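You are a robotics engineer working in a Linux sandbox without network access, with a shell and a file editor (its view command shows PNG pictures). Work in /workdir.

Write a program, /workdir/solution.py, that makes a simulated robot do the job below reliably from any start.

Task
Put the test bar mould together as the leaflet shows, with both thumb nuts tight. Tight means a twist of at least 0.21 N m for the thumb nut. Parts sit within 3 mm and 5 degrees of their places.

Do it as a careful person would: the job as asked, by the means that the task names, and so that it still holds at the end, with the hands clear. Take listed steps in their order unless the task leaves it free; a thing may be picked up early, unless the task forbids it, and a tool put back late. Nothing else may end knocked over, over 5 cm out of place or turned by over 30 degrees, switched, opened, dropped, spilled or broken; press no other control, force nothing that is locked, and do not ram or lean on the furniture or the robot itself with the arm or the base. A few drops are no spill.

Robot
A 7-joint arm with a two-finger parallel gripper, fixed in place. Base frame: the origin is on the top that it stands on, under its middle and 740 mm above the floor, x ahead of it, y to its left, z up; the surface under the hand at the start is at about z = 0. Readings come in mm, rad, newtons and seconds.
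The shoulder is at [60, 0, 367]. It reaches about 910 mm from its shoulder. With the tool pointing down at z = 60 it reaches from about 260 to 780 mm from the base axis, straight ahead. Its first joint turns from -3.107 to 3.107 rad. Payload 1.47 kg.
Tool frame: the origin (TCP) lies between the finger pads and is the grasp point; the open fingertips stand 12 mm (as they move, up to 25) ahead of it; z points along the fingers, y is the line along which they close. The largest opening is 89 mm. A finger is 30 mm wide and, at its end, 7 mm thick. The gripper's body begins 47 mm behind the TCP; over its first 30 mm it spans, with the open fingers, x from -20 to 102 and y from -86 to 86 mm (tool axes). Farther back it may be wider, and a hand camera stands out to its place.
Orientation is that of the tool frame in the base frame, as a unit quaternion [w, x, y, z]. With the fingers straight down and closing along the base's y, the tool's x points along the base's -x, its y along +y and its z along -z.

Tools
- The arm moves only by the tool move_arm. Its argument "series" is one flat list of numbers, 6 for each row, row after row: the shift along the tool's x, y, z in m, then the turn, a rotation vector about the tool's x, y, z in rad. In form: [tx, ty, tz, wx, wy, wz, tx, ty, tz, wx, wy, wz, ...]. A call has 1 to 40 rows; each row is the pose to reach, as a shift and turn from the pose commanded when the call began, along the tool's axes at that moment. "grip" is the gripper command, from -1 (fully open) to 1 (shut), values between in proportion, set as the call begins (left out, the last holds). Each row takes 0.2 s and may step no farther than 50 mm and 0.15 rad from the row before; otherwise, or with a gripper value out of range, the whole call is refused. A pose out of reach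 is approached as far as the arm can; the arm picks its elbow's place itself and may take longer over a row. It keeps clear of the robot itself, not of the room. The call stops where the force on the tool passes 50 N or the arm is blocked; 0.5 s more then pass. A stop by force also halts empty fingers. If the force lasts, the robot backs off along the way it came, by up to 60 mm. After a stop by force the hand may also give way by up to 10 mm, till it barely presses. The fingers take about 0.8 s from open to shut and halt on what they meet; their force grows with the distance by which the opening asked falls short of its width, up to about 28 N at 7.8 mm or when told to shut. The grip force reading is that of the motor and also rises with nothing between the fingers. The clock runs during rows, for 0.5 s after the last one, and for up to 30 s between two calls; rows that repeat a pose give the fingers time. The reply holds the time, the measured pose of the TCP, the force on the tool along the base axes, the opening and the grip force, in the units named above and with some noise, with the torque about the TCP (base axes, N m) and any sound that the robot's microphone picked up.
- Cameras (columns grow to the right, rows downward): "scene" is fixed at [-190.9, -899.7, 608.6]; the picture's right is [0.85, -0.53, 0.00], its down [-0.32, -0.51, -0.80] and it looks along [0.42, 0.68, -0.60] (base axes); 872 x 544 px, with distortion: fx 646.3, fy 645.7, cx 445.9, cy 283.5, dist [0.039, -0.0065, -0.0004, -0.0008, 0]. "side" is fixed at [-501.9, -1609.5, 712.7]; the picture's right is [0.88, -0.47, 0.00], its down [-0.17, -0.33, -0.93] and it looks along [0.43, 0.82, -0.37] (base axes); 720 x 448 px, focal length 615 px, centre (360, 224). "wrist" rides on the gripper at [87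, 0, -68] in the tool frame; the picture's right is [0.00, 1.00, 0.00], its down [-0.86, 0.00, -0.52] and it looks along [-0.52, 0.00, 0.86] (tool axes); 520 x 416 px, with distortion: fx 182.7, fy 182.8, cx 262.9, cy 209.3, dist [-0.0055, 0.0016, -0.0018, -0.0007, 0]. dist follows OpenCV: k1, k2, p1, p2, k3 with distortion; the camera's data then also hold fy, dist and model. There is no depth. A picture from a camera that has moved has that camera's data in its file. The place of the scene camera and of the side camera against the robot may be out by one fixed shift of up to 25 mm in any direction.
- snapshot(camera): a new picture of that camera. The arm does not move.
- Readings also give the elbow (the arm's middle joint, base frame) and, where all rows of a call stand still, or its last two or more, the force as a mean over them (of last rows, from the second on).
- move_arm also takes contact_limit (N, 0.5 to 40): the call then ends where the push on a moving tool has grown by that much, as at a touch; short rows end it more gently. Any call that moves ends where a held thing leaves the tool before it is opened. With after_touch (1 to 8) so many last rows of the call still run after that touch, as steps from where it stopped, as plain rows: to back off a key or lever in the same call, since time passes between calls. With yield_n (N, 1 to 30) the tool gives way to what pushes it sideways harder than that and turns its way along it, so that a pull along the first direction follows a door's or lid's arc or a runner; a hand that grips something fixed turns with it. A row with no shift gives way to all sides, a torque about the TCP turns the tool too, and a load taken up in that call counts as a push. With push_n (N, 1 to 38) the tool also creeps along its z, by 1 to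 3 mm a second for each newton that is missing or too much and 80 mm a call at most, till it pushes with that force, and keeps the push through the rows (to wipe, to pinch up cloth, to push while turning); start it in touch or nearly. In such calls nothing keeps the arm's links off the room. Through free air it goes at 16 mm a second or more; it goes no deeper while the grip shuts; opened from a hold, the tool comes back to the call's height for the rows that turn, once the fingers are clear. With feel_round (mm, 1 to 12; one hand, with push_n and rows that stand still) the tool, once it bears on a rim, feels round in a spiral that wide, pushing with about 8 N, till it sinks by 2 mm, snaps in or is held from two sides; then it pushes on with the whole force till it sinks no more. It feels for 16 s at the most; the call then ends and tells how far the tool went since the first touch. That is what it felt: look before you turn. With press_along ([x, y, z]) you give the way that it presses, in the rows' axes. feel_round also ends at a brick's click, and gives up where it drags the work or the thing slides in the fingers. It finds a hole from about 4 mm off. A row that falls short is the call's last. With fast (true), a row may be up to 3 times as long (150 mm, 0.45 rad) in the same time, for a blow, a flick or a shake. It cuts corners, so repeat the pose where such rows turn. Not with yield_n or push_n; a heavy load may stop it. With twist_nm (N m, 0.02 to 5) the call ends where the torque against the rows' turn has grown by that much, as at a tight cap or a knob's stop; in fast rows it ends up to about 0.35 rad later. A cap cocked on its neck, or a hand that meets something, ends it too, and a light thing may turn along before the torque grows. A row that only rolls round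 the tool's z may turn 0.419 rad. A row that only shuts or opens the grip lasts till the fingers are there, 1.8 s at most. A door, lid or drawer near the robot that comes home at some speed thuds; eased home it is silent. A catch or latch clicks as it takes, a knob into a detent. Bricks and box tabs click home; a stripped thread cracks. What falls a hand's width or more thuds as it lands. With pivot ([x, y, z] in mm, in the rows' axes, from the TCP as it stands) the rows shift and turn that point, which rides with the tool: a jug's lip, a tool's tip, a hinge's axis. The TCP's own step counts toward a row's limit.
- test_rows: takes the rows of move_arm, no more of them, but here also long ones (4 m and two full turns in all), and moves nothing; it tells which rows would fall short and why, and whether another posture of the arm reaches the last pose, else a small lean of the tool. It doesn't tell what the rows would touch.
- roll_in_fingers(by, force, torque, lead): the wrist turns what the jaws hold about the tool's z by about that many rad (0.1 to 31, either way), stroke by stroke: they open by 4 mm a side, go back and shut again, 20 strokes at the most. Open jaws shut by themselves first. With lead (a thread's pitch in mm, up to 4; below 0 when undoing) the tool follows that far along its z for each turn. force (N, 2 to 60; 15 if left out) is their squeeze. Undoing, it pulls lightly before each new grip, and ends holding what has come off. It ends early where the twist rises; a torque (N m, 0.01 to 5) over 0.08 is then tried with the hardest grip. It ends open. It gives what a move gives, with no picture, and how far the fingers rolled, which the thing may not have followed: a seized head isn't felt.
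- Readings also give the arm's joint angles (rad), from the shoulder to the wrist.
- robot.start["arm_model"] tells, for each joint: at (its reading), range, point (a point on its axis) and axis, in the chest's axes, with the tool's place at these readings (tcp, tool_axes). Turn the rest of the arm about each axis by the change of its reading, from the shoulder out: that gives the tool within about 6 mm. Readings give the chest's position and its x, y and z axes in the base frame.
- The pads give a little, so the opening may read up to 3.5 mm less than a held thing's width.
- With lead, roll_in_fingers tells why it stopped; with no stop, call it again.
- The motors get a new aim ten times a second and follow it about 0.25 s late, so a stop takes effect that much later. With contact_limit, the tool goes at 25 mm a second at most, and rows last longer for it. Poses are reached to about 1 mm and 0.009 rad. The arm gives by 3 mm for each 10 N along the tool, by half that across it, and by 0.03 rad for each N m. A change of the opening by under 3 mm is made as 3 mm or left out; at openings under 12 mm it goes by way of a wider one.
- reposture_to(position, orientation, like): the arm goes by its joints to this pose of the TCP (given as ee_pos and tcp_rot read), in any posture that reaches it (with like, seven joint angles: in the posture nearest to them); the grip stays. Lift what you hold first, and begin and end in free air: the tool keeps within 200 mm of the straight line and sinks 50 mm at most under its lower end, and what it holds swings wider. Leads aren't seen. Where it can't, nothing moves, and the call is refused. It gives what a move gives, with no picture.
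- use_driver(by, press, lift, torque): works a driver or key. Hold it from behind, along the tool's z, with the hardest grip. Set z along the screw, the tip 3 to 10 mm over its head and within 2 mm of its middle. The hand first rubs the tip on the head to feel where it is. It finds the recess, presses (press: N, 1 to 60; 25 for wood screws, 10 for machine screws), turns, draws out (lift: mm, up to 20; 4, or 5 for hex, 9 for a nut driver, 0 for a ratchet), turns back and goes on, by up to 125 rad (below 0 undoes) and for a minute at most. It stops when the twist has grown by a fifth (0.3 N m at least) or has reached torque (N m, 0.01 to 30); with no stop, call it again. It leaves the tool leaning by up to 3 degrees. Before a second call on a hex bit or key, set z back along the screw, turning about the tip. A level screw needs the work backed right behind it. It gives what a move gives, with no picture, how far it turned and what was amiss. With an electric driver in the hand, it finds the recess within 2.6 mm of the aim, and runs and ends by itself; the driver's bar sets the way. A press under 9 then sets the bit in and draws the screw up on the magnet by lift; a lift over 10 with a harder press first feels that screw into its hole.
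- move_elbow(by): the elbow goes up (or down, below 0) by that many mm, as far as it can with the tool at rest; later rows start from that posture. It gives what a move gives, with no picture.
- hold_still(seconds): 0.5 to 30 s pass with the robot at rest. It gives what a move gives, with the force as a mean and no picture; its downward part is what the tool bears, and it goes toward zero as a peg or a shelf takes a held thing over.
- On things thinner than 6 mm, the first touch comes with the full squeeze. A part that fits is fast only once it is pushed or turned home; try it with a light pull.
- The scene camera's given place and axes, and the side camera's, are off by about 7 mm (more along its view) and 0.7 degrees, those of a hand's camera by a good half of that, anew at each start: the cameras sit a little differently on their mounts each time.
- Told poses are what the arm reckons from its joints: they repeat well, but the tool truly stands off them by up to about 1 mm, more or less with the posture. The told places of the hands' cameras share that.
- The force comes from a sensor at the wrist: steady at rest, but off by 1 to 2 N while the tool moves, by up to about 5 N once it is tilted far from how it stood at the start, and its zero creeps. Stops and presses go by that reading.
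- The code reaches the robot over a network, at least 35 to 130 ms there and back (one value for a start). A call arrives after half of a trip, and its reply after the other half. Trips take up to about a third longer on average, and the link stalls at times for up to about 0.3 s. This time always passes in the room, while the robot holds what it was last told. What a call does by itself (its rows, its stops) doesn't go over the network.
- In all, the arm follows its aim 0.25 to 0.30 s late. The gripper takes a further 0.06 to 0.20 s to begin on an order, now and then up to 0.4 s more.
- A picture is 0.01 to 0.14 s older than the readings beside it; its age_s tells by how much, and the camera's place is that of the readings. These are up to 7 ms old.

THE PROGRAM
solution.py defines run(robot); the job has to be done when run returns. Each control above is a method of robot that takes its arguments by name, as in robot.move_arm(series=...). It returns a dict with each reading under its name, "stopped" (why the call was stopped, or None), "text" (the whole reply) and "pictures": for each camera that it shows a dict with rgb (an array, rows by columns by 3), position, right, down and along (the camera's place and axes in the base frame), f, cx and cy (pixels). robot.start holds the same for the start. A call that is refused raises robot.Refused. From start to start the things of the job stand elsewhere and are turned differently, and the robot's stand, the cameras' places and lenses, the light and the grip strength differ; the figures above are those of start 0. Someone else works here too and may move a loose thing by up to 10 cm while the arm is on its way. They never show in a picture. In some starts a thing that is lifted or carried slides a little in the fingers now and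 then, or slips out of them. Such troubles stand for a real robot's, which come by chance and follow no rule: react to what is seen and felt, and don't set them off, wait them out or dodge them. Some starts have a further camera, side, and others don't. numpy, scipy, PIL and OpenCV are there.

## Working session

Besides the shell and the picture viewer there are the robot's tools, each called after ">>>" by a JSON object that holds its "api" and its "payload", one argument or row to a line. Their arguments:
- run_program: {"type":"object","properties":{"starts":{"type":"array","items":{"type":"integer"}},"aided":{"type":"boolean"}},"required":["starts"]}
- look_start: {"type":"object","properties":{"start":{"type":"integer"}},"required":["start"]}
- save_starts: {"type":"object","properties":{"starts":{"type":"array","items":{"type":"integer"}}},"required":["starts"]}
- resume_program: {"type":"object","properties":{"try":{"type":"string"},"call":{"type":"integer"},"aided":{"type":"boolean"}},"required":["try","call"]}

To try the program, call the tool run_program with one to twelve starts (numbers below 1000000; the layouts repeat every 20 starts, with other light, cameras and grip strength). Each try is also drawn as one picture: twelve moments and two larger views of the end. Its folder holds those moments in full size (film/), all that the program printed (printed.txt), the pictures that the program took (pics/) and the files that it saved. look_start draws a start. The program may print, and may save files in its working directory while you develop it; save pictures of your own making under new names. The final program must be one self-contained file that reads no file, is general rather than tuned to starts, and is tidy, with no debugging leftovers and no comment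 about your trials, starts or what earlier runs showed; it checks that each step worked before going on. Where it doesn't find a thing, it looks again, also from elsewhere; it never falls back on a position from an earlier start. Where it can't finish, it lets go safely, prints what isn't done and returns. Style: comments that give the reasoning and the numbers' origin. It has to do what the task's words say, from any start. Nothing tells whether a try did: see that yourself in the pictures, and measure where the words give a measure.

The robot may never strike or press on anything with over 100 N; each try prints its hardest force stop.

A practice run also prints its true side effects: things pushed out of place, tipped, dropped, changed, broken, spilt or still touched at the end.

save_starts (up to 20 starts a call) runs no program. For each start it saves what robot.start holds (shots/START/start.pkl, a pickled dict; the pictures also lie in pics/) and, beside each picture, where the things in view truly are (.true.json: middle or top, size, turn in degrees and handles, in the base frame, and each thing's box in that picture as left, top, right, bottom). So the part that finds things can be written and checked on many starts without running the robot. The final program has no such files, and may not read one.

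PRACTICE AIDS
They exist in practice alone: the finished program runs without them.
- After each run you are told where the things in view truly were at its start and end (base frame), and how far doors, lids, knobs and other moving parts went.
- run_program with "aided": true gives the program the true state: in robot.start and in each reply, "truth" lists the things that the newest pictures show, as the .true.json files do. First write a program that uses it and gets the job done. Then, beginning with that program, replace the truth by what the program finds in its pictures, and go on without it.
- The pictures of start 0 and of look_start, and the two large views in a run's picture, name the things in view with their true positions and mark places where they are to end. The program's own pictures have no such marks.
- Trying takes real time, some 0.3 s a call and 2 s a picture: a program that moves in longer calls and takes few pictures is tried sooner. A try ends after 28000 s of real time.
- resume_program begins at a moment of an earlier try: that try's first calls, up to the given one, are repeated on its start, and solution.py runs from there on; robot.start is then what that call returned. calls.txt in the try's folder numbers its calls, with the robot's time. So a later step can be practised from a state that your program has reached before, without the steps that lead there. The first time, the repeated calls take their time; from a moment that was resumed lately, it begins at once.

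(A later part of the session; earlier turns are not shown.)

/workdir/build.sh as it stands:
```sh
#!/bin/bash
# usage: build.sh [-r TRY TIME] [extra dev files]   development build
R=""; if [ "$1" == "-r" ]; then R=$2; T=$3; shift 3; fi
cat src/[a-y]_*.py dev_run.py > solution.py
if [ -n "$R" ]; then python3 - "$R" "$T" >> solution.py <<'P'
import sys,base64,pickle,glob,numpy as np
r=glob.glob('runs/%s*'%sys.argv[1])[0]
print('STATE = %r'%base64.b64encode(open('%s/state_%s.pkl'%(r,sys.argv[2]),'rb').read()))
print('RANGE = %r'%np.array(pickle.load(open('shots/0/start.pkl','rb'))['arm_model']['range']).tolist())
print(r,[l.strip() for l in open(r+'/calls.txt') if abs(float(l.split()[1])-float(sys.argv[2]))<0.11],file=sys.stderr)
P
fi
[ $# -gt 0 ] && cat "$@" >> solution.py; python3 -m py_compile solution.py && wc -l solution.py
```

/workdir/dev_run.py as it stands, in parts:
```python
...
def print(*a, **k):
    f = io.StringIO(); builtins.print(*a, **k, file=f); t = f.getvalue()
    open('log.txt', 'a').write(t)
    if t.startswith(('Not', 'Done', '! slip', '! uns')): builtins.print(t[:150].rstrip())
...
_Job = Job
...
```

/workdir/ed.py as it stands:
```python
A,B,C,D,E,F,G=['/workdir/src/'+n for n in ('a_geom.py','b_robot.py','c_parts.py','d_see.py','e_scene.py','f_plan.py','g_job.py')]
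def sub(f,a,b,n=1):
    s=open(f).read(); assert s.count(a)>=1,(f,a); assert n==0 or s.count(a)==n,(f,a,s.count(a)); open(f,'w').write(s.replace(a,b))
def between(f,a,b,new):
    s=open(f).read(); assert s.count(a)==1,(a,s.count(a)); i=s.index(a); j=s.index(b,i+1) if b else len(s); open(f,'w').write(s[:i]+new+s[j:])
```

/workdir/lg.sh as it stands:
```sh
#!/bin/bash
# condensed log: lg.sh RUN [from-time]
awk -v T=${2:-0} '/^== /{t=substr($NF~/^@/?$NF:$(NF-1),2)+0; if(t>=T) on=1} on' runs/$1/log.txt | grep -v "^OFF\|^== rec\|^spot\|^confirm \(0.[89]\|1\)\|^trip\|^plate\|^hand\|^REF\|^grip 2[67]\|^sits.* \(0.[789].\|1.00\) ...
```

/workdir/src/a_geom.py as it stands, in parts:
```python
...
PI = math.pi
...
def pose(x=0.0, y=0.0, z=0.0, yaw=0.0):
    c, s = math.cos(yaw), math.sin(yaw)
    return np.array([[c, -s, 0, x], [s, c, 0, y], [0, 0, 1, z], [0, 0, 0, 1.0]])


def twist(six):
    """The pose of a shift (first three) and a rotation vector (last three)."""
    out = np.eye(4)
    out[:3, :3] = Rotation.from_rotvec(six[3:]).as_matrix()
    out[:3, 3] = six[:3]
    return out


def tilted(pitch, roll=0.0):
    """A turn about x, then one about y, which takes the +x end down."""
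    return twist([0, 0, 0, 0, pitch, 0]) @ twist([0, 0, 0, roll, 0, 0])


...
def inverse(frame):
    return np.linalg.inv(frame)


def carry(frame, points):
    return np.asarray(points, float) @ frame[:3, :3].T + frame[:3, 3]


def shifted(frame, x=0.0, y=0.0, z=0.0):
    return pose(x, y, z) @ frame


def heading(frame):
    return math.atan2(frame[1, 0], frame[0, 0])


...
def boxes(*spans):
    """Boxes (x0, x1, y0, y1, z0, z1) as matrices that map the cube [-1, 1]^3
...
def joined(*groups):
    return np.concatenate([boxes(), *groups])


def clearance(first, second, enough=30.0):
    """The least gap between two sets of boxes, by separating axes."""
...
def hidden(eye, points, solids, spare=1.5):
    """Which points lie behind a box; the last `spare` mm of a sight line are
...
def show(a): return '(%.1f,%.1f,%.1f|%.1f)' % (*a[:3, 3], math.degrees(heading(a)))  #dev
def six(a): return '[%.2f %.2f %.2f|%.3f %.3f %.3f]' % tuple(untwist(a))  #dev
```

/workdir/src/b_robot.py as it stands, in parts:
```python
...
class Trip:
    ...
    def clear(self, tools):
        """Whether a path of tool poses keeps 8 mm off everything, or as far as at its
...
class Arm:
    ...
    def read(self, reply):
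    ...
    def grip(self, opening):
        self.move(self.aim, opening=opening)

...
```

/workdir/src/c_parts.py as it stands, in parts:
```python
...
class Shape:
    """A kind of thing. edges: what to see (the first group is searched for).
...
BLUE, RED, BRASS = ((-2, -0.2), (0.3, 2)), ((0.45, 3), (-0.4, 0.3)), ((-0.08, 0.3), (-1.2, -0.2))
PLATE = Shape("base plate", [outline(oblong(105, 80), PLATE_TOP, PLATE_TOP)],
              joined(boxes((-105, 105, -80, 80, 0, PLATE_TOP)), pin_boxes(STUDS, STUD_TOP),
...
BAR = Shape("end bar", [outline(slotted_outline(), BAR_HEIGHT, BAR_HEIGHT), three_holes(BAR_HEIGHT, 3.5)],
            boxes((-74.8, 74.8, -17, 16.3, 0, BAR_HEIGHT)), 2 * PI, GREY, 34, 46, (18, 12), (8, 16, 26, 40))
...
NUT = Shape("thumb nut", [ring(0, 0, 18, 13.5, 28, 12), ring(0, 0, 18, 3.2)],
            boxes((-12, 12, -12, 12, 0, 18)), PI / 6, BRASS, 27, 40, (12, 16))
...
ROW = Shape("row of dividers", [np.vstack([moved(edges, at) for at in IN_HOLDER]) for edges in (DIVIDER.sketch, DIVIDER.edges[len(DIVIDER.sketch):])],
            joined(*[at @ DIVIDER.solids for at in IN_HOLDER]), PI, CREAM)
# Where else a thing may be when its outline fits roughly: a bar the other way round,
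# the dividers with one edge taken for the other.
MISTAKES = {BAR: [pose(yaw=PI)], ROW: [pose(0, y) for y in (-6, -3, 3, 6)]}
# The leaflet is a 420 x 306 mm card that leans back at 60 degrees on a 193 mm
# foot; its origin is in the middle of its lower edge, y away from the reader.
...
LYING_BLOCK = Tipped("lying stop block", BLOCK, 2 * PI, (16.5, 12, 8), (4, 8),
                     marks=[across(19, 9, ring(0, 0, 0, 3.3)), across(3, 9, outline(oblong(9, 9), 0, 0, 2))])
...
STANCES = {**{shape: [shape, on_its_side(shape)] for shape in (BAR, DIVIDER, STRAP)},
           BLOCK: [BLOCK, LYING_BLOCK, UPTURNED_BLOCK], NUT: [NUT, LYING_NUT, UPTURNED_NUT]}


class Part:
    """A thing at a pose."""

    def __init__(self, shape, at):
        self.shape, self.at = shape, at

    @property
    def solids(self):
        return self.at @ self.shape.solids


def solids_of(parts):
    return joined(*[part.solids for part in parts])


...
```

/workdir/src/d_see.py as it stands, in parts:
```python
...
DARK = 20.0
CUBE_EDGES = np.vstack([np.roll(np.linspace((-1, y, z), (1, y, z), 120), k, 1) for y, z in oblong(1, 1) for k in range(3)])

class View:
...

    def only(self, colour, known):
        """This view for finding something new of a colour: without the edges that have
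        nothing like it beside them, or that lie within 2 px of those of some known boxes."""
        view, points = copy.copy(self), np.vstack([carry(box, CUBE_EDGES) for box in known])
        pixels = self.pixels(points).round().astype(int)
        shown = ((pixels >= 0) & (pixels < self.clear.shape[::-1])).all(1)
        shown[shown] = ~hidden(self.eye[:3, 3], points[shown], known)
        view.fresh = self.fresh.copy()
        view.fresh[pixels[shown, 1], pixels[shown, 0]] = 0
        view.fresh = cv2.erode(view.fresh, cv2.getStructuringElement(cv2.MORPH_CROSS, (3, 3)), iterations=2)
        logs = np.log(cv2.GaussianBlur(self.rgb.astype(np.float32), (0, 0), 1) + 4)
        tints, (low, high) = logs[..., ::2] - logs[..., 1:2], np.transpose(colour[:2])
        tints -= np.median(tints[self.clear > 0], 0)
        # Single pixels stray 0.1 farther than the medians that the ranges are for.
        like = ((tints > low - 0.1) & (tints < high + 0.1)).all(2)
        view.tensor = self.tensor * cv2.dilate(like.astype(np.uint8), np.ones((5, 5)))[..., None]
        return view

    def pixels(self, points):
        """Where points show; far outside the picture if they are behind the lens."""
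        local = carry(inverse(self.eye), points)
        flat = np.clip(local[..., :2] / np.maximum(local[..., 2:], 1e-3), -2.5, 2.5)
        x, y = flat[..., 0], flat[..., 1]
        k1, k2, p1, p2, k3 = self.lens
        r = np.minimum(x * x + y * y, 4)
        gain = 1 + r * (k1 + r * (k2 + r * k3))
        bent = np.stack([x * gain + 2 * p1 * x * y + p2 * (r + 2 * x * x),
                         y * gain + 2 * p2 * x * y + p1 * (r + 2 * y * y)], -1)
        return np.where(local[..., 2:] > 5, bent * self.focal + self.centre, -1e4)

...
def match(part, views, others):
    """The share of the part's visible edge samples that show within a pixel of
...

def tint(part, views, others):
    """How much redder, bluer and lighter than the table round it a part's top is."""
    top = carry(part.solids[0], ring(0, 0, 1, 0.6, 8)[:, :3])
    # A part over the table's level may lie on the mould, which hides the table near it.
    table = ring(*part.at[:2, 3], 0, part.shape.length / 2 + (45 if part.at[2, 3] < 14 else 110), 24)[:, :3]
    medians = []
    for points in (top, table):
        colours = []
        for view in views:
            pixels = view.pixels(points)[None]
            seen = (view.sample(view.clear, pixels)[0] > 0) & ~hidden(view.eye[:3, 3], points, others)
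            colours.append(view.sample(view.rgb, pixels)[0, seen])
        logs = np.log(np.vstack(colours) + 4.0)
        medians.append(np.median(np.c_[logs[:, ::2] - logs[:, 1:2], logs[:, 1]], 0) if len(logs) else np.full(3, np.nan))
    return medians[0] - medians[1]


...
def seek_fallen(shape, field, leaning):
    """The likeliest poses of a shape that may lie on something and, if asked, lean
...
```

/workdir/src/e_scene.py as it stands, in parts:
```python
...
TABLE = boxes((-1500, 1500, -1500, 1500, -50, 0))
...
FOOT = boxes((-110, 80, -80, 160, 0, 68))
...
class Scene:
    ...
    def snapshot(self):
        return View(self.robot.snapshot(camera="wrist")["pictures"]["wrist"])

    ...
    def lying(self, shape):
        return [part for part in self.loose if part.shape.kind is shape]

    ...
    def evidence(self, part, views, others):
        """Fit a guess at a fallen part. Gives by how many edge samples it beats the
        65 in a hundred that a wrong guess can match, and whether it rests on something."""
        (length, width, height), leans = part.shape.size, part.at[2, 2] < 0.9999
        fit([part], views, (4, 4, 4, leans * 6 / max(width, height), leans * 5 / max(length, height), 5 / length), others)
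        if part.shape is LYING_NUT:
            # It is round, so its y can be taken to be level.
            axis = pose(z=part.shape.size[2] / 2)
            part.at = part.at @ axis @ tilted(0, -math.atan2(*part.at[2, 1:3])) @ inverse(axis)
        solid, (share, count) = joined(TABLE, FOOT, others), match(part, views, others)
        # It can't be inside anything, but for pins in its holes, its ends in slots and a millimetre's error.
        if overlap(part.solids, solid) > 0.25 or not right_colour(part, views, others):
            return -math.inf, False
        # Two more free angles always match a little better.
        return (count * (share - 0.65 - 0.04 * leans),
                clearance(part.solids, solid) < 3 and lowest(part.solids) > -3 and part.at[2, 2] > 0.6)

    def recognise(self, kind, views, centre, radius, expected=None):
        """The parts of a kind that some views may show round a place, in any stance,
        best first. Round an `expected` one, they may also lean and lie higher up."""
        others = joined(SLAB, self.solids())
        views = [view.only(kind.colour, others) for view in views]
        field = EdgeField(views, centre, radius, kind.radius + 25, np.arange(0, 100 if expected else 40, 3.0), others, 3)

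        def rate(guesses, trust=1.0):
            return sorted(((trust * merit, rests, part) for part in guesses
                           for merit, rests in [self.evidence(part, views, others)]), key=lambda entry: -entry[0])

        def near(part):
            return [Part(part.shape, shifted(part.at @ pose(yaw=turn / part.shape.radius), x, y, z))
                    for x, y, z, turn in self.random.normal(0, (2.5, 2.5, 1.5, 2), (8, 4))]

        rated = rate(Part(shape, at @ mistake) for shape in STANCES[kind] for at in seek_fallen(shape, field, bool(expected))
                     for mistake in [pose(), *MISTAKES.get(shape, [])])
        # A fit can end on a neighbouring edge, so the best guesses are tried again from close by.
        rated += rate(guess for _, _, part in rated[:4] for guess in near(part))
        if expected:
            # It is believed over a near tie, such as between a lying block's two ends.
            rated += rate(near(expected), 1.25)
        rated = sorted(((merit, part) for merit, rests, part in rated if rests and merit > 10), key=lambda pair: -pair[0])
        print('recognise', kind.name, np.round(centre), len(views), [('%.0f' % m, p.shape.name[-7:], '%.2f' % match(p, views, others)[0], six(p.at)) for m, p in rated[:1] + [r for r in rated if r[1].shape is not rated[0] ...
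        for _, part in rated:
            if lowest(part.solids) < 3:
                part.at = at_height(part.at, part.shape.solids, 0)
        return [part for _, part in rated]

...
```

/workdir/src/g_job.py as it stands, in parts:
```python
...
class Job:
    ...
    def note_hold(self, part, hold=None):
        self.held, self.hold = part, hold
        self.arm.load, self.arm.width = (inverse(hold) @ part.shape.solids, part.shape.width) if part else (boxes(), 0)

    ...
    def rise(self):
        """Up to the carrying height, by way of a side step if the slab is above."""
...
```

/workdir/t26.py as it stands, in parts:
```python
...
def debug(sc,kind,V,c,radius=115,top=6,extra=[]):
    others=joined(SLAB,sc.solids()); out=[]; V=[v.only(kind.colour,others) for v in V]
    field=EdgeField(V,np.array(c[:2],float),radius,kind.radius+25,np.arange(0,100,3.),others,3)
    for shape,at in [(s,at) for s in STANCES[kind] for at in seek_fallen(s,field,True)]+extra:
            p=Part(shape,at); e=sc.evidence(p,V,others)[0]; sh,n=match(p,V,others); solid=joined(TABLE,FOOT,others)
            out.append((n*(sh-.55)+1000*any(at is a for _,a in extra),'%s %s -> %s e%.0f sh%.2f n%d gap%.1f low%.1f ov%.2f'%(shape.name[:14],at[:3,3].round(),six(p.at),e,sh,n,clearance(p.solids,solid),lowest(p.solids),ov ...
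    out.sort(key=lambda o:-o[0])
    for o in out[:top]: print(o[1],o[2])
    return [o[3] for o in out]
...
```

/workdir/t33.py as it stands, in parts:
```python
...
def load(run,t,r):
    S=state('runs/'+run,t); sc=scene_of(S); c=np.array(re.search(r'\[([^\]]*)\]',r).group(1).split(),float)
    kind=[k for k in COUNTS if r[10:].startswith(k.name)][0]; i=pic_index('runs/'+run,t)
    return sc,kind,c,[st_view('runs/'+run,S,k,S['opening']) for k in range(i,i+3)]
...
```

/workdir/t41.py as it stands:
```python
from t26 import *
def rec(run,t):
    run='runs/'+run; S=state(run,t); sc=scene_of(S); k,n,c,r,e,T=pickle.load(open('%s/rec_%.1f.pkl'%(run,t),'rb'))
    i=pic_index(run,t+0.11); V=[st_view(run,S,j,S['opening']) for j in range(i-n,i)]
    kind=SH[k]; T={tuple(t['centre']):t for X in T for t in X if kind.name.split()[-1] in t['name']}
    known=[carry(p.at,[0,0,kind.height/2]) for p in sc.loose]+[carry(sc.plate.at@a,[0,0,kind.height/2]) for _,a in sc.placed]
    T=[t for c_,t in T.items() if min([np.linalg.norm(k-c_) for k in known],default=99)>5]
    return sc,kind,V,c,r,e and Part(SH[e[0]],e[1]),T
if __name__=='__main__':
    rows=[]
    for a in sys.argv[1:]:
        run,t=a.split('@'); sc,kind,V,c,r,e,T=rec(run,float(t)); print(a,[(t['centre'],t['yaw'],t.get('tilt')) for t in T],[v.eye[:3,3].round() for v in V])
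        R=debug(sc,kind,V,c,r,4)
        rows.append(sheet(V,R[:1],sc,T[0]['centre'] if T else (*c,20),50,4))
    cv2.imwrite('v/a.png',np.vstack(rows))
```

```bash
cd /workdir && cat > p2.py <<'E'
from ed import *
between(D,"    def only(self, colour, known):","    def pixels(self, points):",'''    def silhouette(self, solids, margin):
        """The pixels that some boxes cover, and those within a margin of them."""
        covered = np.zeros_like(self.clear)
        for corners in (self.pixels(carry(box, CUBE_EDGES[::119])) for box in solids):
            if corners.min() > -1e4:
                cv2.fillConvexPoly(covered, cv2.convexHull(corners.round().astype(np.int32)), 1)
        return cv2.dilate(covered, np.ones((2 * margin + 1,) * 2))

    def only(self, colour, known, solids):
        """This view for finding something new of a colour, among some solids: without the edges
        that have nothing like it beside them, or that lie within 2 px of those of known boxes."""
        view, points = copy.copy(self), np.array([carry(box, CUBE_EDGES) for box in known]).reshape(-1, 3)
        pixels = self.pixels(points).round().astype(int)
        shown = ((pixels >= 0) & (pixels < self.clear.shape[::-1])).all(1)
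        shown[shown] = ~hidden(self.eye[:3, 3], points[shown], solids)
        view.fresh = self.fresh.copy()
        view.fresh[pixels[shown, 1], pixels[shown, 0]] = 0
        view.fresh = cv2.erode(view.fresh, cv2.getStructuringElement(cv2.MORPH_CROSS, (3, 3)), iterations=2)
        logs = np.log(cv2.GaussianBlur(self.rgb.astype(np.float32), (0, 0), 1) + 4)
        tints, (low, high) = logs[..., ::2] - logs[..., 1:2], np.transpose(colour[:2])
        tints -= np.median(tints[self.clear > 0], 0)
        # Single pixels stray 0.1 farther than the medians that the ranges are for.
        like = ((tints > low - 0.1) & (tints < high + 0.1)).all(2).astype(np.uint8)
        view.tensor = self.tensor * cv2.dilate(like, np.ones((5, 5)))[..., None]
        view.patches = like * self.clear * (1 - self.silhouette(known, 3)) * (colour in VIVID)
        return view

''')
sub(D,'''def tint(part, views, others):''','''def spill(part, views):
    """Of the pixels on and round a part that have its vivid colour, the share that it leaves unexplained."""
    on, around = (sum(int((view.patches & view.silhouette(part.solids, margin)).sum()) for view in views) for margin in (2, 15))
    return (around - on) / max(around, 1)


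def tint(part, views, others):''')
sub(C,'''PLATE = Shape(''','''# Nothing else on the table comes near these.
VIVID = (BLUE, RED)
PLATE = Shape(''')
sub(E,'''        views = [view.only(kind.colour, others) for view in views]
''','''        alike = self.lying(kind) + [Part(kind, self.plate.at @ seat) for shape, seat in self.placed if shape is kind]
        views = [view.only(kind.colour, solids_of(alike) if kind.colour in VIVID else others, others) for view in views]
''')
sub(E,'''        return (count * (share - 0.65 - 0.04 * leans),''','''        return (count * (share - 0.65 - 0.04 * leans - 0.6 * spill(part, views)),''')
E
python3 p2.py && python3 - <<'E'
from core import *
print(np.unique(CUBE_EDGES[::119].round(2),axis=0).shape, len(CUBE_EDGES))
E
sed -i 's/V=\[v.only(kind.colour,others) for v in V\]/al=sc.lying(kind)+[Part(kind,sc.plate.at@s) for k,s in sc.placed if k is kind]; V=[v.only(kind.colour,solids_of(al) if kind.colour in VIVID else others,others) for v in V]/' t26.py; ls runs/03[34]*/rec_* | wc -l
```

```text
(13, 3) 1440
44
```

```bash
cd /workdir && python3 - <<'E'
from ed import *
sub(D,"carry(box, CUBE_EDGES[::119])","carry(box, CUBE_CORNERS)")
sub(D,"CUBE_EDGES = ","CUBE_CORNERS = list(itertools.product((-1, 1), repeat=3))\nCUBE_EDGES = ")
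E
cat > t43.py <<'E'
from t41 import *
import io,contextlib
for pat in sys.argv[2:]:
  for f in sorted(glob.glob('runs/%s*/rec_*.pkl'%pat),key=lambda f:(f.split('/')[1],float(f.split('_')[-1][:-4]))):
    run,t=f.split('/')[1],float(f.split('_')[-1][:-4]); k=pickle.load(open(f,'rb'))
    if sys.argv[1]!='all' and not any(w in k[0] for w in sys.argv[1].split(',')): continue
    sc,kind,V,c,r,e,T=rec(run,t); t0=time.time(); o=io.StringIO()
    with contextlib.redirect_stdout(o): R=sc.recognise(kind,V,c,r,e)
    s=o.getvalue(); s=re.findall(r"\('(\d+)', '[^']*', '([\d.]+)'",s)
    print(run[4:],t,kind.name[-5:],r,[(list(map(int,t['centre'])),t.get('tilt')) for t in T],'->',R and (R[0].shape.name[:7],R[0].solids[0][:3,3].round().tolist(),int(math.degrees(math.acos(min(1,R[0].at[2,2]))))),s,'%.0fs'%(time.time()-t0),flush=True)
E
python3 t43.py block,strap 034
```

```text
start29 415.0 block 115 [([221, -194, 47], 66)] -> [] [] 11s
start29 436.7 block 300 [([221, -194, 47], 66)] -> [] [] 5s
start29 456.7 block 300 [([221, -194, 47], 66)] -> [] [] 5s
start29 479.4 block 300 [([221, -194, 47], 66)] -> [] [] 5s
start29 566.9 block 115 [([221, -197, 49], 90)] -> ('lying s', [222.0, -196.0, 48.0], 0) [('29', '0.81')] 11s
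start29 581.8 block 300 [([221, -197, 49], 90)] -> [] [] 5s
start29 597.7 block 300 [([221, -197, 49], 90)] -> [] [] 4s
start29 619.1 block 300 [([221, -197, 49], 90)] -> [] [] 3s
start29 709.5 block 115 [([222, -198, 49], 90)] -> ('lying s', [222.0, -197.0, 48.0], 0) [('44', '0.86')] 8s
start29 749.5 block 115 [([222, -198, 49], 90)] -> ('lying s', [223.0, -197.0, 48.0], 0) [('32', '0.77')] 10s
start32 700.4 block 115 [([225, -427, 19], 0)] -> ('stop bl', [225.0, -428.0, 19.0], 0) [('57', '0.94'), ('25', '0.76')] 10s
start35 608.8 block 115 [([225, -397, 19], 0)] -> ('stop bl', [225.0, -396.0, 20.0], 7) [('28', '1.00'), ('26', '0.96')] 6s
start35 695.3 block 115 [([258, -313, 9], 90)] -> ('lying s', [258.0, -313.0, 9.0], 0) [('60', '0.88')] 6s
start36 1408.7 block 115 [([367, -113, 9], 90)] -> ('lying s', [367.0, -114.0, 9.0], 0) [('32', '0.82')] 7s
start36 1466.9 block 115 [([325, -324, 19], 0)] -> ('stop bl', [326.0, -324.0, 19.0], 0) [('65', '0.91'), ('16', '0.72')] 8s
start36 1632.3 strap 115 [([289, 278, 5], 0)] -> ('clamp s', [288.0, 278.0, 5.0], 0) [('80', '0.88')] 21s
```

```bash
cd /workdir && cat > t44.py <<'E'
from t41 import *
sc,kind,V,c,r,e,T=rec('034_start29',415.0)
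ex=[(LYING_BLOCK,pose(221,-194,47,y)@tilted(p)@pose(z=-9)) for y in (0,PI) for p in (.42,-.42)]
R=debug(sc,kind,V,c,r,12,extra=ex)
sc,kind,V,c,r,e,T=rec('034_start35',608.8); print(); debug(sc,kind,V,c,r,5)
E
python3 t44.py
```

```text
lying stop blo [ 217. -194.   39.] -> [217.70 -193.63 37.99|-0.037 0.459 0.010] e25 sh0.81 n220 gap-2.3 low29.3 ov0.00 [ 1.202 -0.108 -1.077]
lying stop blo [ 217. -194.   39.] -> [217.63 -193.50 37.77|-0.463 -0.054 -3.102] e9 sh0.73 n235 gap-2.6 low31.9 ov0.01 [ 1.187 -0.105 -1.069]
lying stop blo [ 225. -194.   39.] -> [224.38 -193.74 36.31|-0.493 0.075 3.084] e2 sh0.70 n214 gap-7.7 low30.0 ov0.06 [ 1.188 -0.105 -1.115]
lying stop blo [ 225. -194.   39.] -> [224.34 -193.84 36.98|-0.045 -0.289 -0.024] e-37 sh0.55 n257 gap-6.7 low31.2 ov0.04 [ 1.183 -0.107 -1.115]
stop block [ 230. -184.   13.] -> [238.20 -191.77 35.43|-1.581 -0.145 2.591] e14 sh0.78 n173 gap-5.1 low26.3 ov0.02 [ 0.892 -0.017 -0.734]
lying stop blo [ 224. -184.   40.] -> [223.65 -191.10 41.27|-0.073 -0.262 3.083] e7 sh0.73 n204 gap-0.7 low38.9 ov0.00 [ 1.168 -0.099 -1.111]
stop block [ 230. -199.   13.] -> [236.80 -193.08 31.87|1.596 -0.051 -2.659] e8 sh0.74 n189 gap-7.9 low23.5 ov0.06 [ 0.869 -0.026 -0.75 ]
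lying stop blo [ 221. -184.   38.] -> [219.53 -190.78 42.53|0.184 0.272 -0.072] e-2 sh0.68 n189 gap-0.6 low35.8 ov0.00 [ 1.196 -0.095 -1.069]
lying stop blo [ 224. -193.   39.] -> [224.36 -194.27 45.21|0.000 0.000 -0.038] e4 sh0.68 n181 gap5.2 low45.2 ov0.00 [ 1.196 -0.092 -1.147]
upturned stop  [ 230. -199.   13.] -> [237.47 -193.08 33.93|1.598 -0.043 -2.660] e-10 sh0.65 n216 gap-5.7 low25.6 ov0.04 [ 0.876 -0.025 -0.75 ]
lying stop blo [ 224. -193.   39.] -> [224.32 -194.35 44.83|0.000 0.000 -0.052] e1 sh0.66 n181 gap4.8 low44.8 ov0.00 [ 1.193 -0.087 -1.147]
lying stop blo [ 221. -184.   38.] -> [221.24 -191.24 39.68|0.129 0.130 -0.034] e-3 sh0.68 n147 gap-2.3 low36.1 ov0.01 [ 1.199 -0.096 -1.119]

stop block [ 224. -398.    3.] -> [224.03 -397.95 0.13|0.000 0.000 -0.147] e26 sh0.96 n82 gap0.1 low0.1 ov0.00 [ 0.983  0.011 -0.875]
stop block [ 224. -398.    3.] -> [224.06 -397.87 -0.42|0.000 -0.000 1.422] e26 sh0.96 n82 gap-0.4 low-0.4 ov0.00 [ 0.984  0.009 -0.875]
stop block [ 224. -407.    5.] -> [222.11 -402.25 2.54|-0.104 0.042 -0.151] e10 sh0.75 n156 gap1.3 low1.3 ov0.00 [ 0.985  0.021 -0.883]
stop block [ 224. -380.    4.] -> [223.74 -391.37 2.05|0.193 0.022 -0.145] e11 sh0.81 n94 gap0.0 low0.0 ov0.00 [ 0.988  0.025 -0.868]
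stop block [ 230. -380.    4.] -> [227.06 -389.19 3.34|0.256 -0.063 -0.159] e1 sh0.70 n160 gap0.7 low0.7 ov0.00 [ 0.987  0.021 -0.86 ]
```

```bash
cd /workdir && cat > p3.py <<'E'
from ed import *
sub(E,'''        solid, (share, count) = joined(TABLE, FOOT, others), match(part, views, others)
''','''        if leans and part.shape is not NUT and clearance(part.solids, joined(FOOT, others)) > 3:
            # Only a nut can lean with nothing but the table under it.
            part.at = pose(*part.solids[0, :2, 3], 0, heading(part.at))
            return self.evidence(part, views, others)
        solid, (share, count) = joined(TABLE, FOOT, others), match(part, views, others)
''')
between(E,"        def near(part):","        if expected:",'''        def near(part):
            sway = np.array([1, 1, 0]) * (part.at[2, 2] < 0.9999) + [0, 0, 1]
            return [Part(part.shape, shifted(part.at @ twist(np.r_[0, 0, 0, turn * sway * 2 / part.shape.radius]), *shift * 2.5))
                    for shift, turn in self.random.normal(0, 1, (8, 2, 3))]

        rated = rate(Part(shape, at @ mistake) for shape in STANCES[kind] for at in seek_fallen(shape, field, bool(expected))
                     for mistake in [pose(), *MISTAKES.get(shape, [])])
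        # A fit can end on a neighbouring edge, so the best guesses are tried again from close by.
        for best in (4, 3, 2):
            rated = sorted(rated + rate(guess for _, _, part in rated[:best] for guess in near(part)), key=lambda entry: -entry[0])
''')
sub(E,"np.arange(0, 100 if expected else 40, 3.0)","np.arange(0, 100 if expected else 70, 3.0)")
s=open(C).read()
i=s.index('# Where else a thing may be when'); j=s.index('# The leaflet is a 420')
s=s[:i]+s[j:]
s=s.replace('''

class Part:''','''
# Where else a thing may be when its outline fits roughly: the other way round, or
# the dividers with one edge taken for the other.
MISTAKES = {BAR: [pose(yaw=PI)], LYING_BLOCK: [pose(yaw=PI)], ROW: [pose(0, y) for y in (-6, -3, 3, 6)]}


class Part:''').replace("UPTURNED_NUT]}\n\n# Where","UPTURNED_NUT]}\n# Where")
open(C,'w').write(s)
E
python3 p3.py && (python3 t43.py block,strap,nut 034 > o1.txt & python3 t43.py bar,divider 034 033 > o2.txt; wait; cat o1.txt o2.txt)
```

```text
start29 415.0 block 115 [([221, -194, 47], 66)] -> [] [] 13s
start29 436.7 block 300 [([221, -194, 47], 66)] -> [] [] 10s
start29 456.7 block 300 [([221, -194, 47], 66)] -> [] [] 9s
start29 479.4 block 300 [([221, -194, 47], 66)] -> [] [] 10s
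start29 566.9 block 115 [([221, -197, 49], 90)] -> ('lying s', [222.0, -196.0, 48.0], 0) [('30', '0.81')] 13s
start29 581.8 block 300 [([221, -197, 49], 90)] -> ('lying s', [222.0, -197.0, 48.0], 0) [('37', '0.79')] 11s
start29 597.7 block 300 [([221, -197, 49], 90)] -> [] [] 9s
start29 619.1 block 300 [([221, -197, 49], 90)] -> ('lying s', [221.0, -196.0, 48.0], 0) [('19', '0.77')] 10s
start29 709.5 block 115 [([222, -198, 49], 90)] -> ('lying s', [222.0, -197.0, 48.0], 0) [('46', '0.87')] 13s
start29 749.5 block 115 [([222, -198, 49], 90)] -> ('lying s', [223.0, -197.0, 48.0], 0) [('32', '0.77')] 13s
start32 700.4 block 115 [([225, -427, 19], 0)] -> ('stop bl', [225.0, -428.0, 19.0], 0) [('58', '0.94'), ('25', '0.76')] 15s
start32 967.0 b nut 115 [([275, -750, 9], 0)] -> [] [] 12s
start32 992.8 b nut 300 [([275, -750, 9], 0)] -> [] [] 9s
start32 1013.0 b nut 300 [([275, -750, 9], 0)] -> [] [] 8s
start32 1037.1 b nut 300 [([275, -750, 9], 0)] -> ('thumb n', [275.0, -751.0, 9.0], 0) [('15', '0.78')] 9s
start32 1057.6 b nut 60 [([275, -750, 9], 0)] -> ('thumb n', [275.0, -751.0, 9.0], 0) [('40', '0.91')] 8s
start32 1096.8 b nut 115 [([334, -548, 13], 90)] -> ('thumb n', [334.0, -551.0, 14.0], 0) [('28', '0.82')] 13s
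start35 608.8 block 115 [([225, -397, 19], 0)] -> ('stop bl', [224.0, -398.0, 19.0], 0) [('27', '0.98')] 13s
start35 695.3 block 115 [([258, -313, 9], 90)] -> ('lying s', [258.0, -313.0, 9.0], 0) [('64', '0.89')] 15s
start36 1340.1 b nut 115 [] -> ('thumb n', [143.0, -376.0, 9.0], 0) [('37', '0.90')] 13s
start36 1408.7 block 115 [([367, -113, 9], 90)] -> ('lying s', [367.0, -114.0, 9.0], 0) [('34', '0.82')] 15s
start36 1466.9 block 115 [([325, -324, 19], 0)] -> ('stop bl', [325.0, -324.0, 19.0], 0) [('61', '0.90'), ('18', '0.73')] 15s
start36 1632.3 strap 115 [([289, 278, 5], 0)] -> ('clamp s', [288.0, 278.0, 5.0], 0) [('96', '0.87')] 27s
start36 1729.2 b nut 115 [([187, -439, 9], 0)] -> ('thumb n', [189.0, -439.0, 9.0], 0) [('34', '0.92')] 13s
start32 148.2 d bar 115 [([403, -104, 11], 180)] -> ('end bar', [404.0, -105.0, 11.0], 0) [('91', '0.85')] 32s
start32 321.2 vider 115 [([306, -386, 11], 0), ([345, -463, 10], 0)] -> ('divider', [306.0, -388.0, 11.0], 0) [('51', '0.92'), ('21', '0.81')] 20s
start32 480.1 vider 115 [([361, -381, 3], 90), ([345, -463, 10], 0)] -> ('divider', [361.0, -382.0, 3.0], 0) [('52', '1.00')] 22s
start32 550.8 vider 115 [([77, -425, 65], 90), ([345, -463, 10], 0)] -> ('divider', [77.0, -426.0, 65.0], 0) [('65', '0.84')] 21s
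start32 604.3 vider 115 [] -> ('divider', [77.0, -428.0, 11.0], 0) [('75', '0.94')] 22s
start35 246.0 vider 115 [([332, -195, 18], 97), ([355, -370, 10], 0)] -> ('divider', [332.0, -196.0, 18.0], 13) [('29', '0.87')] 22s
start35 308.6 vider 115 [([150, -374, 65], 90), ([355, -370, 10], 0)] -> ('divider', [149.0, -374.0, 65.0], 0) [('82', '0.90')] 20s
start35 365.0 vider 115 [([150, -375, 11], 180), ([355, -370, 10], 0)] -> ('divider', [149.0, -376.0, 11.0], 0) [('90', '0.97')] 21s
start36 141.7 d bar 115 [([183, 229, 11], 0)] -> ('end bar', [183.0, 228.0, 11.0], 0) [('83', '0.83')] 32s
start36 357.4 vider 115 [([312, -67, 3], 90), ([271, -163, 10], 0)] -> ('divider', [312.0, -67.0, 3.0], 0) [('57', '1.00')] 20s
start36 424.9 vider 115 [([451, 199, 3], 90)] -> ('divider', [449.0, 200.0, 3.0], 0) [('35', '1.00')] 20s
start36 498.4 vider 115 [([365, 286, 3], 90)] -> ('divider', [364.0, 285.0, 3.0], 0) [('40', '0.99')] 21s
start36 535.4 vider 115 [([389, 312, 3], 90)] -> ('divider', [388.0, 312.0, 3.0], 0) [('62', '1.00')] 21s
start36 598.1 vider 115 [([364, 287, 3], 90)] -> ('divider', [362.0, 287.0, 3.0], 0) [('56', '1.00')] 21s
start36 674.9 vider 115 [([448, 195, 3], 90)] -> ('divider', [447.0, 195.0, 3.0], 0) [('62', '1.00'), ('34', '0.86')] 22s
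start36 735.9 vider 115 [([420, 162, 3], 90)] -> ('divider', [418.0, 162.0, 3.0], 0) [('60', '0.99')] 21s
start36 817.5 vider 115 [([452, 200, 3], 90)] -> ('divider', [451.0, 200.0, 3.0], 0) [('48', '1.00')] 21s
start36 901.1 vider 115 [([451, 194, 3], 90)] -> ('divider', [450.0, 194.0, 3.0], 0) [('56', '1.00'), ('24', '0.80')] 20s
start36 977.5 vider 115 [([401, 250, 65], 90)] -> ('divider', [400.0, 249.0, 65.0], 0) [('21', '0.70')] 20s
start36 1046.2 vider 115 [] -> ('divider', [384.0, 233.0, 11.0], 0) [('69', '0.95'), ('32', '0.79')] 21s
```

```bash
cd /workdir && W=150 ./lg.sh 034_start36 330 | grep -v "^  true\|^recog\|^down" | head -75; echo; W=150 ./lg.sh 034_start32 920 | head -22
```

```text
== setback @346.5 
! dropped divider [291. -68.  85.]
plan 6.6 divider on its side (311.9,-67.2,0.0|179.9) [-32.51 0 -27.34|-0.157 -0 -3.138] (-199.1,163.1,65.0|-73.7) 0
grip 21.6 [-0.4  0.1  0.3] [-0.08 -0.04 -0.68|-0.001 0.003 -0.001]
plan 3.2 divider on its side (449.5,199.3,0.0|-45.2) [-0.51 0 -27.34|-0.157 -0 -3.138] (-199.1,163.1,65.0|-73.7) 0
grip 21.6 [-0.7  0.2  1.5] [-1.57 0.35 1.09|0.002 0.004 -0.003]
plan 3.8 divider on its side (364.4,285.5,1.3|-45.1) [0.03 0 -28.34|-0.157 -0 -3.138] (-199.1,163.1,65.0|-73.7) 0
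! slip? move_arm 521.7 [363. 284.  29.] [364. 284.  29.] 0.0 []
grip 0.0 [-0.4  0.3  0.1] [-0.45 -0.44 -0.78|0 0.001 -0.001]
TA: the fingers missed the divider on its side
== setback @522.9 
plan 3.2 divider on its side (388.2,312.1,0.0|147.0) [-0.51 0 -27.34|-0.157 -0 -3.138] (-199.1,163.1,65.0|-73.7) 0
grip 21.6 [0.3 0.4 1.2] [-0.65 0.27 -0.14|0.002 -0.002 -0.006]
plan 3.1 divider on its side (362.1,287.2,0.0|135.4) [-0.51 0 -27.34|-0.157 -0 -3.138] (-199.1,163.1,65.0|-73.7) 0
grip 21.6 [-0.3  0.2 -0.1] [0.04 -0.40 -0.96|-0.002 -0.005 -0.003]
plan 3.2 divider on its side (447.2,195.2,0.0|130.9) [-0.51 0 -27.34|-0.157 -0 -3.138] (-199.1,163.1,65.0|-73.7) 0
grip 21.6 [0.2 0.1 1.6] [-0.95 -0.32 0.11|-0.001 -0.001 0.001]
! slip? move_arm 714.6 [447. 197.  28.] [447. 196. 112.] 0.0 []
TA: the part has left the fingers
== setback @714.6 
! dropped divider on its side [447. 196.  85.]
plan 3.2 divider on its side (417.7,162.2,0.2|155.1) [-0.51 0 -27.34|-0.157 -0 -3.138] (-199.1,163.1,65.0|-73.7) 0
grip 21.6 [-0.1  0.5  1.4] [-1.37 -0.33 0.06|-0.003 0.002 0]
plan 3.2 divider on its side (451.2,199.5,0.0|-44.6) [-0.51 0 -27.34|-0.157 -0 -3.138] (-199.1,163.1,65.0|-73.7) 0
grip 21.6 [0.4 0.6 0.9] [-2.49 -0.42 0.88|0 0.003 -0.004]
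plan 3.2 divider on its side (449.8,193.9,0.0|132.2) [-0.51 0 -27.34|-0.157 -0 -3.138] (-199.1,163.1,65.0|-73.7) 0
grip 21.6 [0.2 0.4 0.6] [-0.69 -0.03 0.44|-0.002 -0 0.001]
plan 1.2 divider on end (400.1,249.4,0.0|-136.9) [-19.37 0 -75.95|0 1.000 0] (-155.3,114.9,11.0|-73.7) 0
confirm 0.60 75 [0.17 0.12 -0.01|0 -0.001 -0.008] 2
grip 6.1 [-0.4  0.7 -0.3] [-0.31 0.42 -0.08|0.007 -0.002 -0]
plan 3.8 divider (384.1,233.2,0.0|44.9) [35.24 0 -38.00|0 -0.300 0] (0.0,0.0,18.0|180.0) 0
grip 6.1 [-0.1  0.  -0.2] [0.73 -0.05 -0.10|-0.004 0.001 -0.001]
end 1 along -0.2 True level False in short -0.4 [ 0.   0.  -0.1] [-1.08 -0.23 -0.13|0 0.007 0.001] True
== divider @1118.0 
plan 2.5 divider (207.3,-175.7,11.5|-79.6) [-3.76 0 -38.00|0 -0.300 0] (0.0,26.0,18.0|180.0) 0
grip 6.1 [ 0.2 -0.3  0. ] [-0.29 0.71 1.05|0.003 0.001 -0.005]
end 1 along 1.0 True level True in short 0.1 [-0.4 -0.1  0.4] [0.64 -0.27 0.12|0.003 -0.008 0] True
== divider @1169.5 
plan 1.7 divider (302.1,-158.5,11.5|-79.6) [1.82 0 -36.64|0 -0.150 0] (0.0,52.0,18.0|180.0) 0
grip 6.1 [ 0.  -0.2  0.1] [-0.30 0.51 1.30|-0.003 -0.001 -0.007]
end 1 along -2.6 True level True in short 10.9 [0.4 0.4 0.4] [-1.47 -0.33 10.91|-0.003 -0.002 -0.001] True
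end 1 along 4.0 False level True in short 19.5 [-0.1 -0.2 -0.2] [4.77 0.85 19.63|0.002 0.033 0.004] True
SHORT [ 0.06 -0.02  0.2   3.05  0.01  0.12 -1.32] 
joints allow a turn about the tool's z of: [4.363, -1.745]
chest position: [-0.0, -0.1, 367.0]
chest axes: [[1.0, 0.0, 0.0], [0.0, 1.0, 0.0], [0.0, 0
TA: the arm fell short of a pose
== setback @1225.2 
end 1 along 5.1 False level False in short 12.6 [-0.2  0.  -0.3] [5.31 0.33 12.66|-0.001 -0.001 -0.003] True
end 1 along 5.3 False level False in short 10.7 [-0.1  0.1 -0.4] [6.32 0.04 10.73|0.002 0.001 0.001] True
end 1 along 0.4 True level False in short -1.0 [-0.1 -0.1  3.8] [-1.58 -0.45 -1.00|-0.005 0.005 -0] False
== inspect @1276.5 1
== stop block @1299.8 
plan 2.7 stop block (73.5,-311.6,-0.0|-69.9) [2.70 0 -58.13|0 -0.500 0] (40.0,-39.0,18.0|90.0) 0
lost thumb nut (141.9,-378.0,0.0|0.0) 0.26 20
TA: a part is no longer where it was
== setback @1324.8 
plan 2.7 stop block (75.0,-309.2,-0.0|-69.0) [2.70 0 -58.13|0 -0.500 0] (40.0,-39.0,18.0|90.0) 0
grip 18.4 [ 0.1 -0.3  0.6] [0.16 -0.33 0.55|-0.002 0.001 0]
== stop block @1378.5 
plan 3.4 stop block (301.6,-262.1,-0.0|-18.2) [7.59 0 -52.82|0 -0.300 0] (15.0,-13.0,18.0|90.0) 0
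grip 18.4 [-0.3 -0.2  0.2] [0.30 -0.17 0.93|-0.001 -0.002 -0.004]
inject stop block [0 0] [ 333. -163.   91.] in plate [212.  93.]
TA: the part has left the fingers
== setback @1397.0 
! dropped stop block [ 333. -163.   91.]
plan 7.3 lying stop block (367.2,-114.0,0.0|119.2) [-9.87 0 -39.04|-0.701 -0 -3.062] (367.3,91.6,19.0|-73.7) 0
grip 18.4 [-0.2 -0.4  0.7] [-1.07 -0.46 3.13|0.001 0.002 -0.007]
plan 3.4 stop block (325.5,-324.3,0.0|-43.5) [7.59 0 -52.82|0 -0.300 0] (15.0,-13.0,18.0|90.0) 0
grip 18.4 [-0.2 -0.5  0.5] [-0.17 0.15 0.66|0.002 0.001 -0.005]
== stop block @1508.7 
plan 2.9 stop block (195.8,-327.7,-0.0|-23.8) [5.62 0 -55.96|0 -0.150 0] (-10.0,13.0,18.0|90.0) 0
grip 18.4 [-0.3 -0.3  0.3] [0.68 0.08 0.24|0 -0.002 -0.004]
== inspect @1539.8 
== clamp strap @1548.4 

== thumb nut @922.1 
plan 2.2 thumb nut (91.1,-698.0,-0.0|120.0) [1.84 0 -32.78|0 -0.150 0] (-77.0,0.0,56.0|30.0) 0
confirm 0.77 38 [-0.29 -0.53 -0.00|0 -0 0] 1
inject thumb nut [0.2  0.64] [ 229. -555.   98.] in plate [304. -12.]
TA: the part has left the fingers
== setback @951.2 
! dropped thumb nut [ 228. -533.   94.]
recognise thumb nut [ 228. -533.] 3 []
  true [([275, -750, 9], 106, 0)] found []
recognise thumb nut [ 240. -251.] 3 []
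  true [([275, -750, 9], 106, 0)] found []
recognise thumb nut [240.  99.] 3 []
  true [([275, -750, 9], 106, 0)] found []
recognise thumb nut [ 241. -601.] 3 [('13', 'umb nut', '0.77', '[275.03 -751.14 1.12|0 0 0.431]')]
  true [([275, -750, 9], 106, 0)] found [ 275. -751.    9.]
recognise thumb nut [ 275. -751.] 3 [('38', 'umb nut', '0.89', '[274.95 -750.95 0.33|0 0 0.211]')]
  true [([275, -750, 9], 106, 0)] found [ 275. -751.    9.]
plan 2.5 thumb nut (335.0,-682.3,0.0|90.1) [1.84 0 -32.78|0 -0.150 0] (-77.0,0.0,56.0|30.0) 0
! slip? move_arm 1082.0 [ 334. -679.   32.] [ 334. -679.  156.] 0.0 ['heard: thud']
TA: the part has left the fingers
== setback @1082.0 
! dropped thumb nut [ 334. -683.  124.]
```

```bash
cd /workdir && awk '/@1169.5/{on=1} /@1276.5/{on=0} on' runs/034_start36/log.txt | cut -c1-230 | grep -v "^chest\|^joints allow"; awk '$2>395 && $2<412' runs/034_start36/calls.txt | tr '\n' ';'
```

```text
== divider @1169.5 
plan 1.7 divider (302.1,-158.5,11.5|-79.6) [1.82 0.00 -36.64|0.000 -0.150 0.000] (0.0,52.0,18.0|180.0) 0
confirm 1.00 79 [-1.77 0.15 0.00|-0.000 0.000 -0.004] 3
confirm 1.00 72 [0.41 0.37 1.59|-0.000 0.002 -0.003] 3
grip 6.1 [ 0.  -0.2  0.1] [-0.30 0.51 1.30|-0.003 -0.001 -0.007]
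hand [0.04 -0.59 -0.13|0.000 0.005 -0.003] 0.94 34 plate [0.27 -0.73 -0.33|-0.007 -0.015 -0.002] 0.83 253
hand [-0.45 -0.45 -0.72|0.000 0.010 -0.002] 0.94 35 plate [0.07 -0.50 -0.19|-0.006 -0.014 -0.001] 0.54 224
end 1 along -2.6 True level True in short 10.9 [0.4 0.4 0.4] [-1.47 -0.33 10.91|-0.003 -0.002 -0.001] True
hand [-7.88 -0.30 -1.70|-0.000 0.187 -0.001] 0.88 32 plate [0.30 -0.22 -0.42|-0.002 -0.016 -0.001] 0.61 262
end 1 along 4.0 False level True in short 19.5 [-0.1 -0.2 -0.2] [4.77 0.85 19.63|0.002 0.033 0.004] True
SHORT [ 0.06 -0.02  0.2   3.05  0.01  0.12 -1.32] 
Trying again: the arm fell short of a pose
== setback @1225.2 
hand [1.83 0.05 0.53|-0.000 0.004 -0.000] 0.78 32 plate [-1.34 0.22 1.27|0.002 -0.009 0.001] 0.86 278
REF [291.  51. 123.] [-0.4 -0.4  0.9  3.   0.8  0.5 -1.9] [ 0.1 -0.3  0.2  3.   0.3  0.4 -1.6]
hand [1.88 0.13 0.60|-0.000 0.005 -0.000] 0.87 32 plate [-1.13 0.16 0.80|0.005 -0.012 0.003] 0.74 263
end 1 along 5.1 False level False in short 12.6 [-0.2  0.  -0.3] [5.31 0.33 12.66|-0.001 -0.001 -0.003] True
hand [1.08 0.07 0.53|-0.000 0.002 -0.000] 0.77 32 plate [0.01 0.27 0.59|0.003 -0.003 -0.003] 0.67 261
end 1 along 5.3 False level False in short 10.7 [-0.1  0.1 -0.4] [6.32 0.04 10.73|0.002 0.001 0.001] True
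hand [4.69 0.08 1.65|0.000 -0.089 -0.000] 0.87 32 plate [0.06 0.39 0.53|0.002 -0.004 -0.002] 0.69 262
end 1 along 0.4 True level False in short -1.0 [-0.1 -0.1  3.8] [-1.58 -0.45 -1.00|-0.005 0.005 -0.000] False
plate [0.86 1.23 1.14|0.008 -0.013 -0.002] 0.82 299
sits divider [-0.13 -0.59 -0.20|0.000 0.007 -0.003] 1.00
249 398.1 s move_arm;250 399.2 s move_arm;251 401.4 s move_arm;252 402.8 s reposture_to;253 404.0 s reposture_to;254 405.1 s reposture_to;255 406.2 s reposture_to;256 407.4 s reposture_to;257 408.6 s reposture_to;258 409.7 s reposture_to;259 410.9 s reposture_to;
```

```bash
cd /workdir && cat > dev_stand.py <<'E'

_release, _lower = _Job.release, _Job.lower
N = [0]
def tr(job, tag):
    r = job.robot.snapshot(camera='scene')
    print('  ', tag, show(job.arm.tool), job.arm.force, job.arm.torque, [(t['centre'], t['yaw'], t.get('tilt')) for t in r.get('truth', []) if 'divider strip' in t['name'] and t['centre'][1] > 140])
def lower(self, target, force):
    if self.held and 'side' in self.held.shape.name: tr(self, 'above')
    s = _lower(self, target, force)
    if self.held and 'side' in self.held.shape.name: print('lower %.1f' % s, six(inverse(target) @ self.arm.tool), six(inverse(self.arm.aim) @ self.arm.tool), self.arm.stopped)
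    return s
def release(self, at):
    if 'side' not in self.held.shape.name: return _release(self, at)
    tr(self, 'held'); part = self.held
    self.arm.grip(part.shape.opening); self.note_hold(None); tr(self, 'open'); self.robot.hold_still(seconds=1.5); tr(self, 'later')
    part.at = at; self.scene.loose.append(part); self.rise(); tr(self, 'risen')
    N[0] += 1
    if N[0] == 3: raise SystemExit
    return part
_Job.release, _Job.lower = release, lower
E
./build.sh -r 034_start36 346.5 dev_stand.py
```

```text
2206 solution.pyruns/034_start36 ['219 346.5 s move_arm']
```

>>> {"api": "resume_program", "payload": {
  "try": "034_start36",
  "call": 219,
  "aided": true
}}

```text
start 36: the program ran to its end; ended at 1315 s after 704 calls; force stops 0; side effects: none; picture: runs/035_start36/film.png
truly, at the start (base frame, mm): slotted end bar middle [186.0, 210.0, 11.0], turned -100.0 degrees; clamp strap middle [244.0, 368.0, 5.0], turned -84.0 degrees; slotted end bar middle [173.0, 302.0, 11.0], turned -87.0 degrees; clamp strap middle [125.0, 461.0, 5.0], turned -80.0 degrees; divider strip middle [208.0, -174.0, 23.0], turned -80.0 degrees; divider strip middle [239.0, -168.0, 23.0], turned -80.0 degrees; divider strip middle [271.0, -163.0, 23.0], turned -80.0 degrees; divider strip middle [302.0, -157.0, 23.0], turned -80.0 degrees; divider strip middle [334.0, -151.0, 23.0], turned -80.0 degrees; stop block middle [75.0, -310.0, 19.0], turned -69.0 degrees; stop block middle [302.0, -260.0, 19.0], turned -110.0 degrees; stop block middle [196.0, -326.0, 19.0], turned -114.0 degrees; thumb nut middle [139.0, -250.0, 9.0], turned -84.0 degrees; thumb nut middle [143.0, -376.0, 9.0], turned -71.0 degrees; mould base plate middle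 [240.0, 50.0, 33.0], turned -90.0 degrees; leaflet middle [571.0, -70.0, 133.0], turned -98.0 degrees
truly, at the end (base frame, mm): slotted end bar middle [239.0, -27.0, 29.0], turned -90.0 degrees; clamp strap middle [239.0, -28.0, 45.0], turned -90.0 degrees; slotted end bar middle [239.0, 128.0, 29.0], turned 90.0 degrees; clamp strap middle [240.0, 127.0, 45.0], turned -90.0 degrees; divider strip middle [266.0, 50.0, 29.0], turned 90.0 degrees; divider strip middle [214.0, 50.0, 29.0], turned 90.0 degrees; divider strip middle [240.0, 51.0, 29.0], turned -90.0 degrees; divider strip middle [291.0, 51.0, 29.0], turned 90.0 degrees; divider strip middle [188.0, 51.0, 29.0], turned 90.0 degrees; stop block middle [201.0, 10.0, 37.0], turned 0.0 degrees; stop block middle [226.0, 35.0, 37.0], turned -90.0 degrees; stop block middle [254.0, 60.0, 37.0], turned -90.0 degrees; thumb nut middle [240.0, -27.0, 59.0], turned -53.0 degrees; thumb nut middle [240.0, 127.0, 59.0], turned 18.0 degrees; mould base plate middle [240.0, 50.0, 33.0], turned -90.0 degrees; divider holder middle [269.0, -163.0, 10.0], turned -80.0 degrees
! slip? move_arm 676.3 [ 207. -170.   49.] [ 207. -170.  121.] 0.0 []
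Done.
```

```bash
cd /workdir && grep -v "^OFF\|^hand\|^plate\|^trip" runs/035_start36/log.txt | head -24 | cut -c1-260
```

```text
! dropped divider [292. -69.  85.]
== divider @344.6 
recognise divider [292. -69.] 3 [('47', 'ts side', '0.98', '[307.51 -72.61 0.88|0.000 -0.000 0.013]')]
== rec @356.4 
  true [([308, -72, 3], 1, 90), ([271, -163, 10], -80, 0)] found [308. -73.   3.]
drag (307.5,-72.6,0.0|0.8) [21.53 -3.97 34.22|-2.108 -1.557 -0.770] [60.  0.]
confirm 1.00 36 [0.13 -0.18 0.00|0.000 0.000 0.004] 4
drawn (390.6,-76.7,35.3|74.0) [-1.3 -0.2 10.4] None
recognise divider [368. -73.] 3 [('77', 'ts side', '0.99', '[368.13 -73.32 1.04|0.000 -0.000 0.016]'), ('18', 'ts side', '0.76', '[350.78 -73.59 1.05|0.000 0.000 -3.128]')]
== rec @404.4 
  true [([368, -73, 3], 1, 90), ([271, -163, 10], -80, 0)] found [368. -73.   3.]
plan 3.8 divider on its side (368.1,-73.3,0.0|-179.1) [-0.51 -0.00 -27.34|-0.157 -0.000 -3.138] (-199.1,163.1,65.0|-73.7) 0
confirm 1.00 69 [0.85 -0.28 -0.00|0.000 -0.000 -0.002] 3
confirm 1.00 74 [-0.62 -0.05 0.51|0.000 -0.003 -0.001] 3
grip 21.6 [-0.1  0.2  1.2] [-0.73 -0.22 0.81|-0.002 0.000 0.002]
   above (383.2,267.0,89.6|-46.2) [-0.6  0.7 -0.3] [-0.01 -0.01  0.  ] [([401.0, 250.0, 90.0], 178.0, 90)]
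lower 2.6 [2.61 -0.28 0.01|-0.001 0.002 0.001] [0.03 -0.28 0.27|-0.001 0.002 0.001] stopped in row 15: the force on the tool changed by as much as was asked; the commanded pose now lies on the row's line, as far along as the tool got
   held (383.7,266.7,65.3|-45.4) [-0.7  0.6  0.7] [-0.08 -0.03 -0.02] [([401.0, 250.0, 65.0], 170.0, 90)]
   open (383.7,266.8,65.2|-45.4) [-0.5  0.7 -0.2] [-0.04 -0.03  0.  ] [([426.0, 226.0, 57.0], -44.0, 90)]
   later (383.7,266.8,65.2|-45.4) [-0.5  0.7 -0.2] [-0.04 -0.03  0.  ] [([453.0, 199.0, 3.0], -45.0, 90)]
   risen (383.1,266.5,198.2|-45.9) [-0.4  0.5 -0.3] [-0.05 -0.04  0.  ] [([453.0, 199.0, 3.0], -45.0, 90)]
recognise divider [400. 250.] 3 [('69', 'ts side', '1.00', '[451.97 199.19 0.84|-0.000 0.000 2.368]'), ('48', 'ts side', '0.91', '[456.79 194.43 0.81|-0.000 -0.000 2.368]')]
== rec @473.1 
  true [([453, 199, 3], -45, 90)] found [452. 199.   3.]
```

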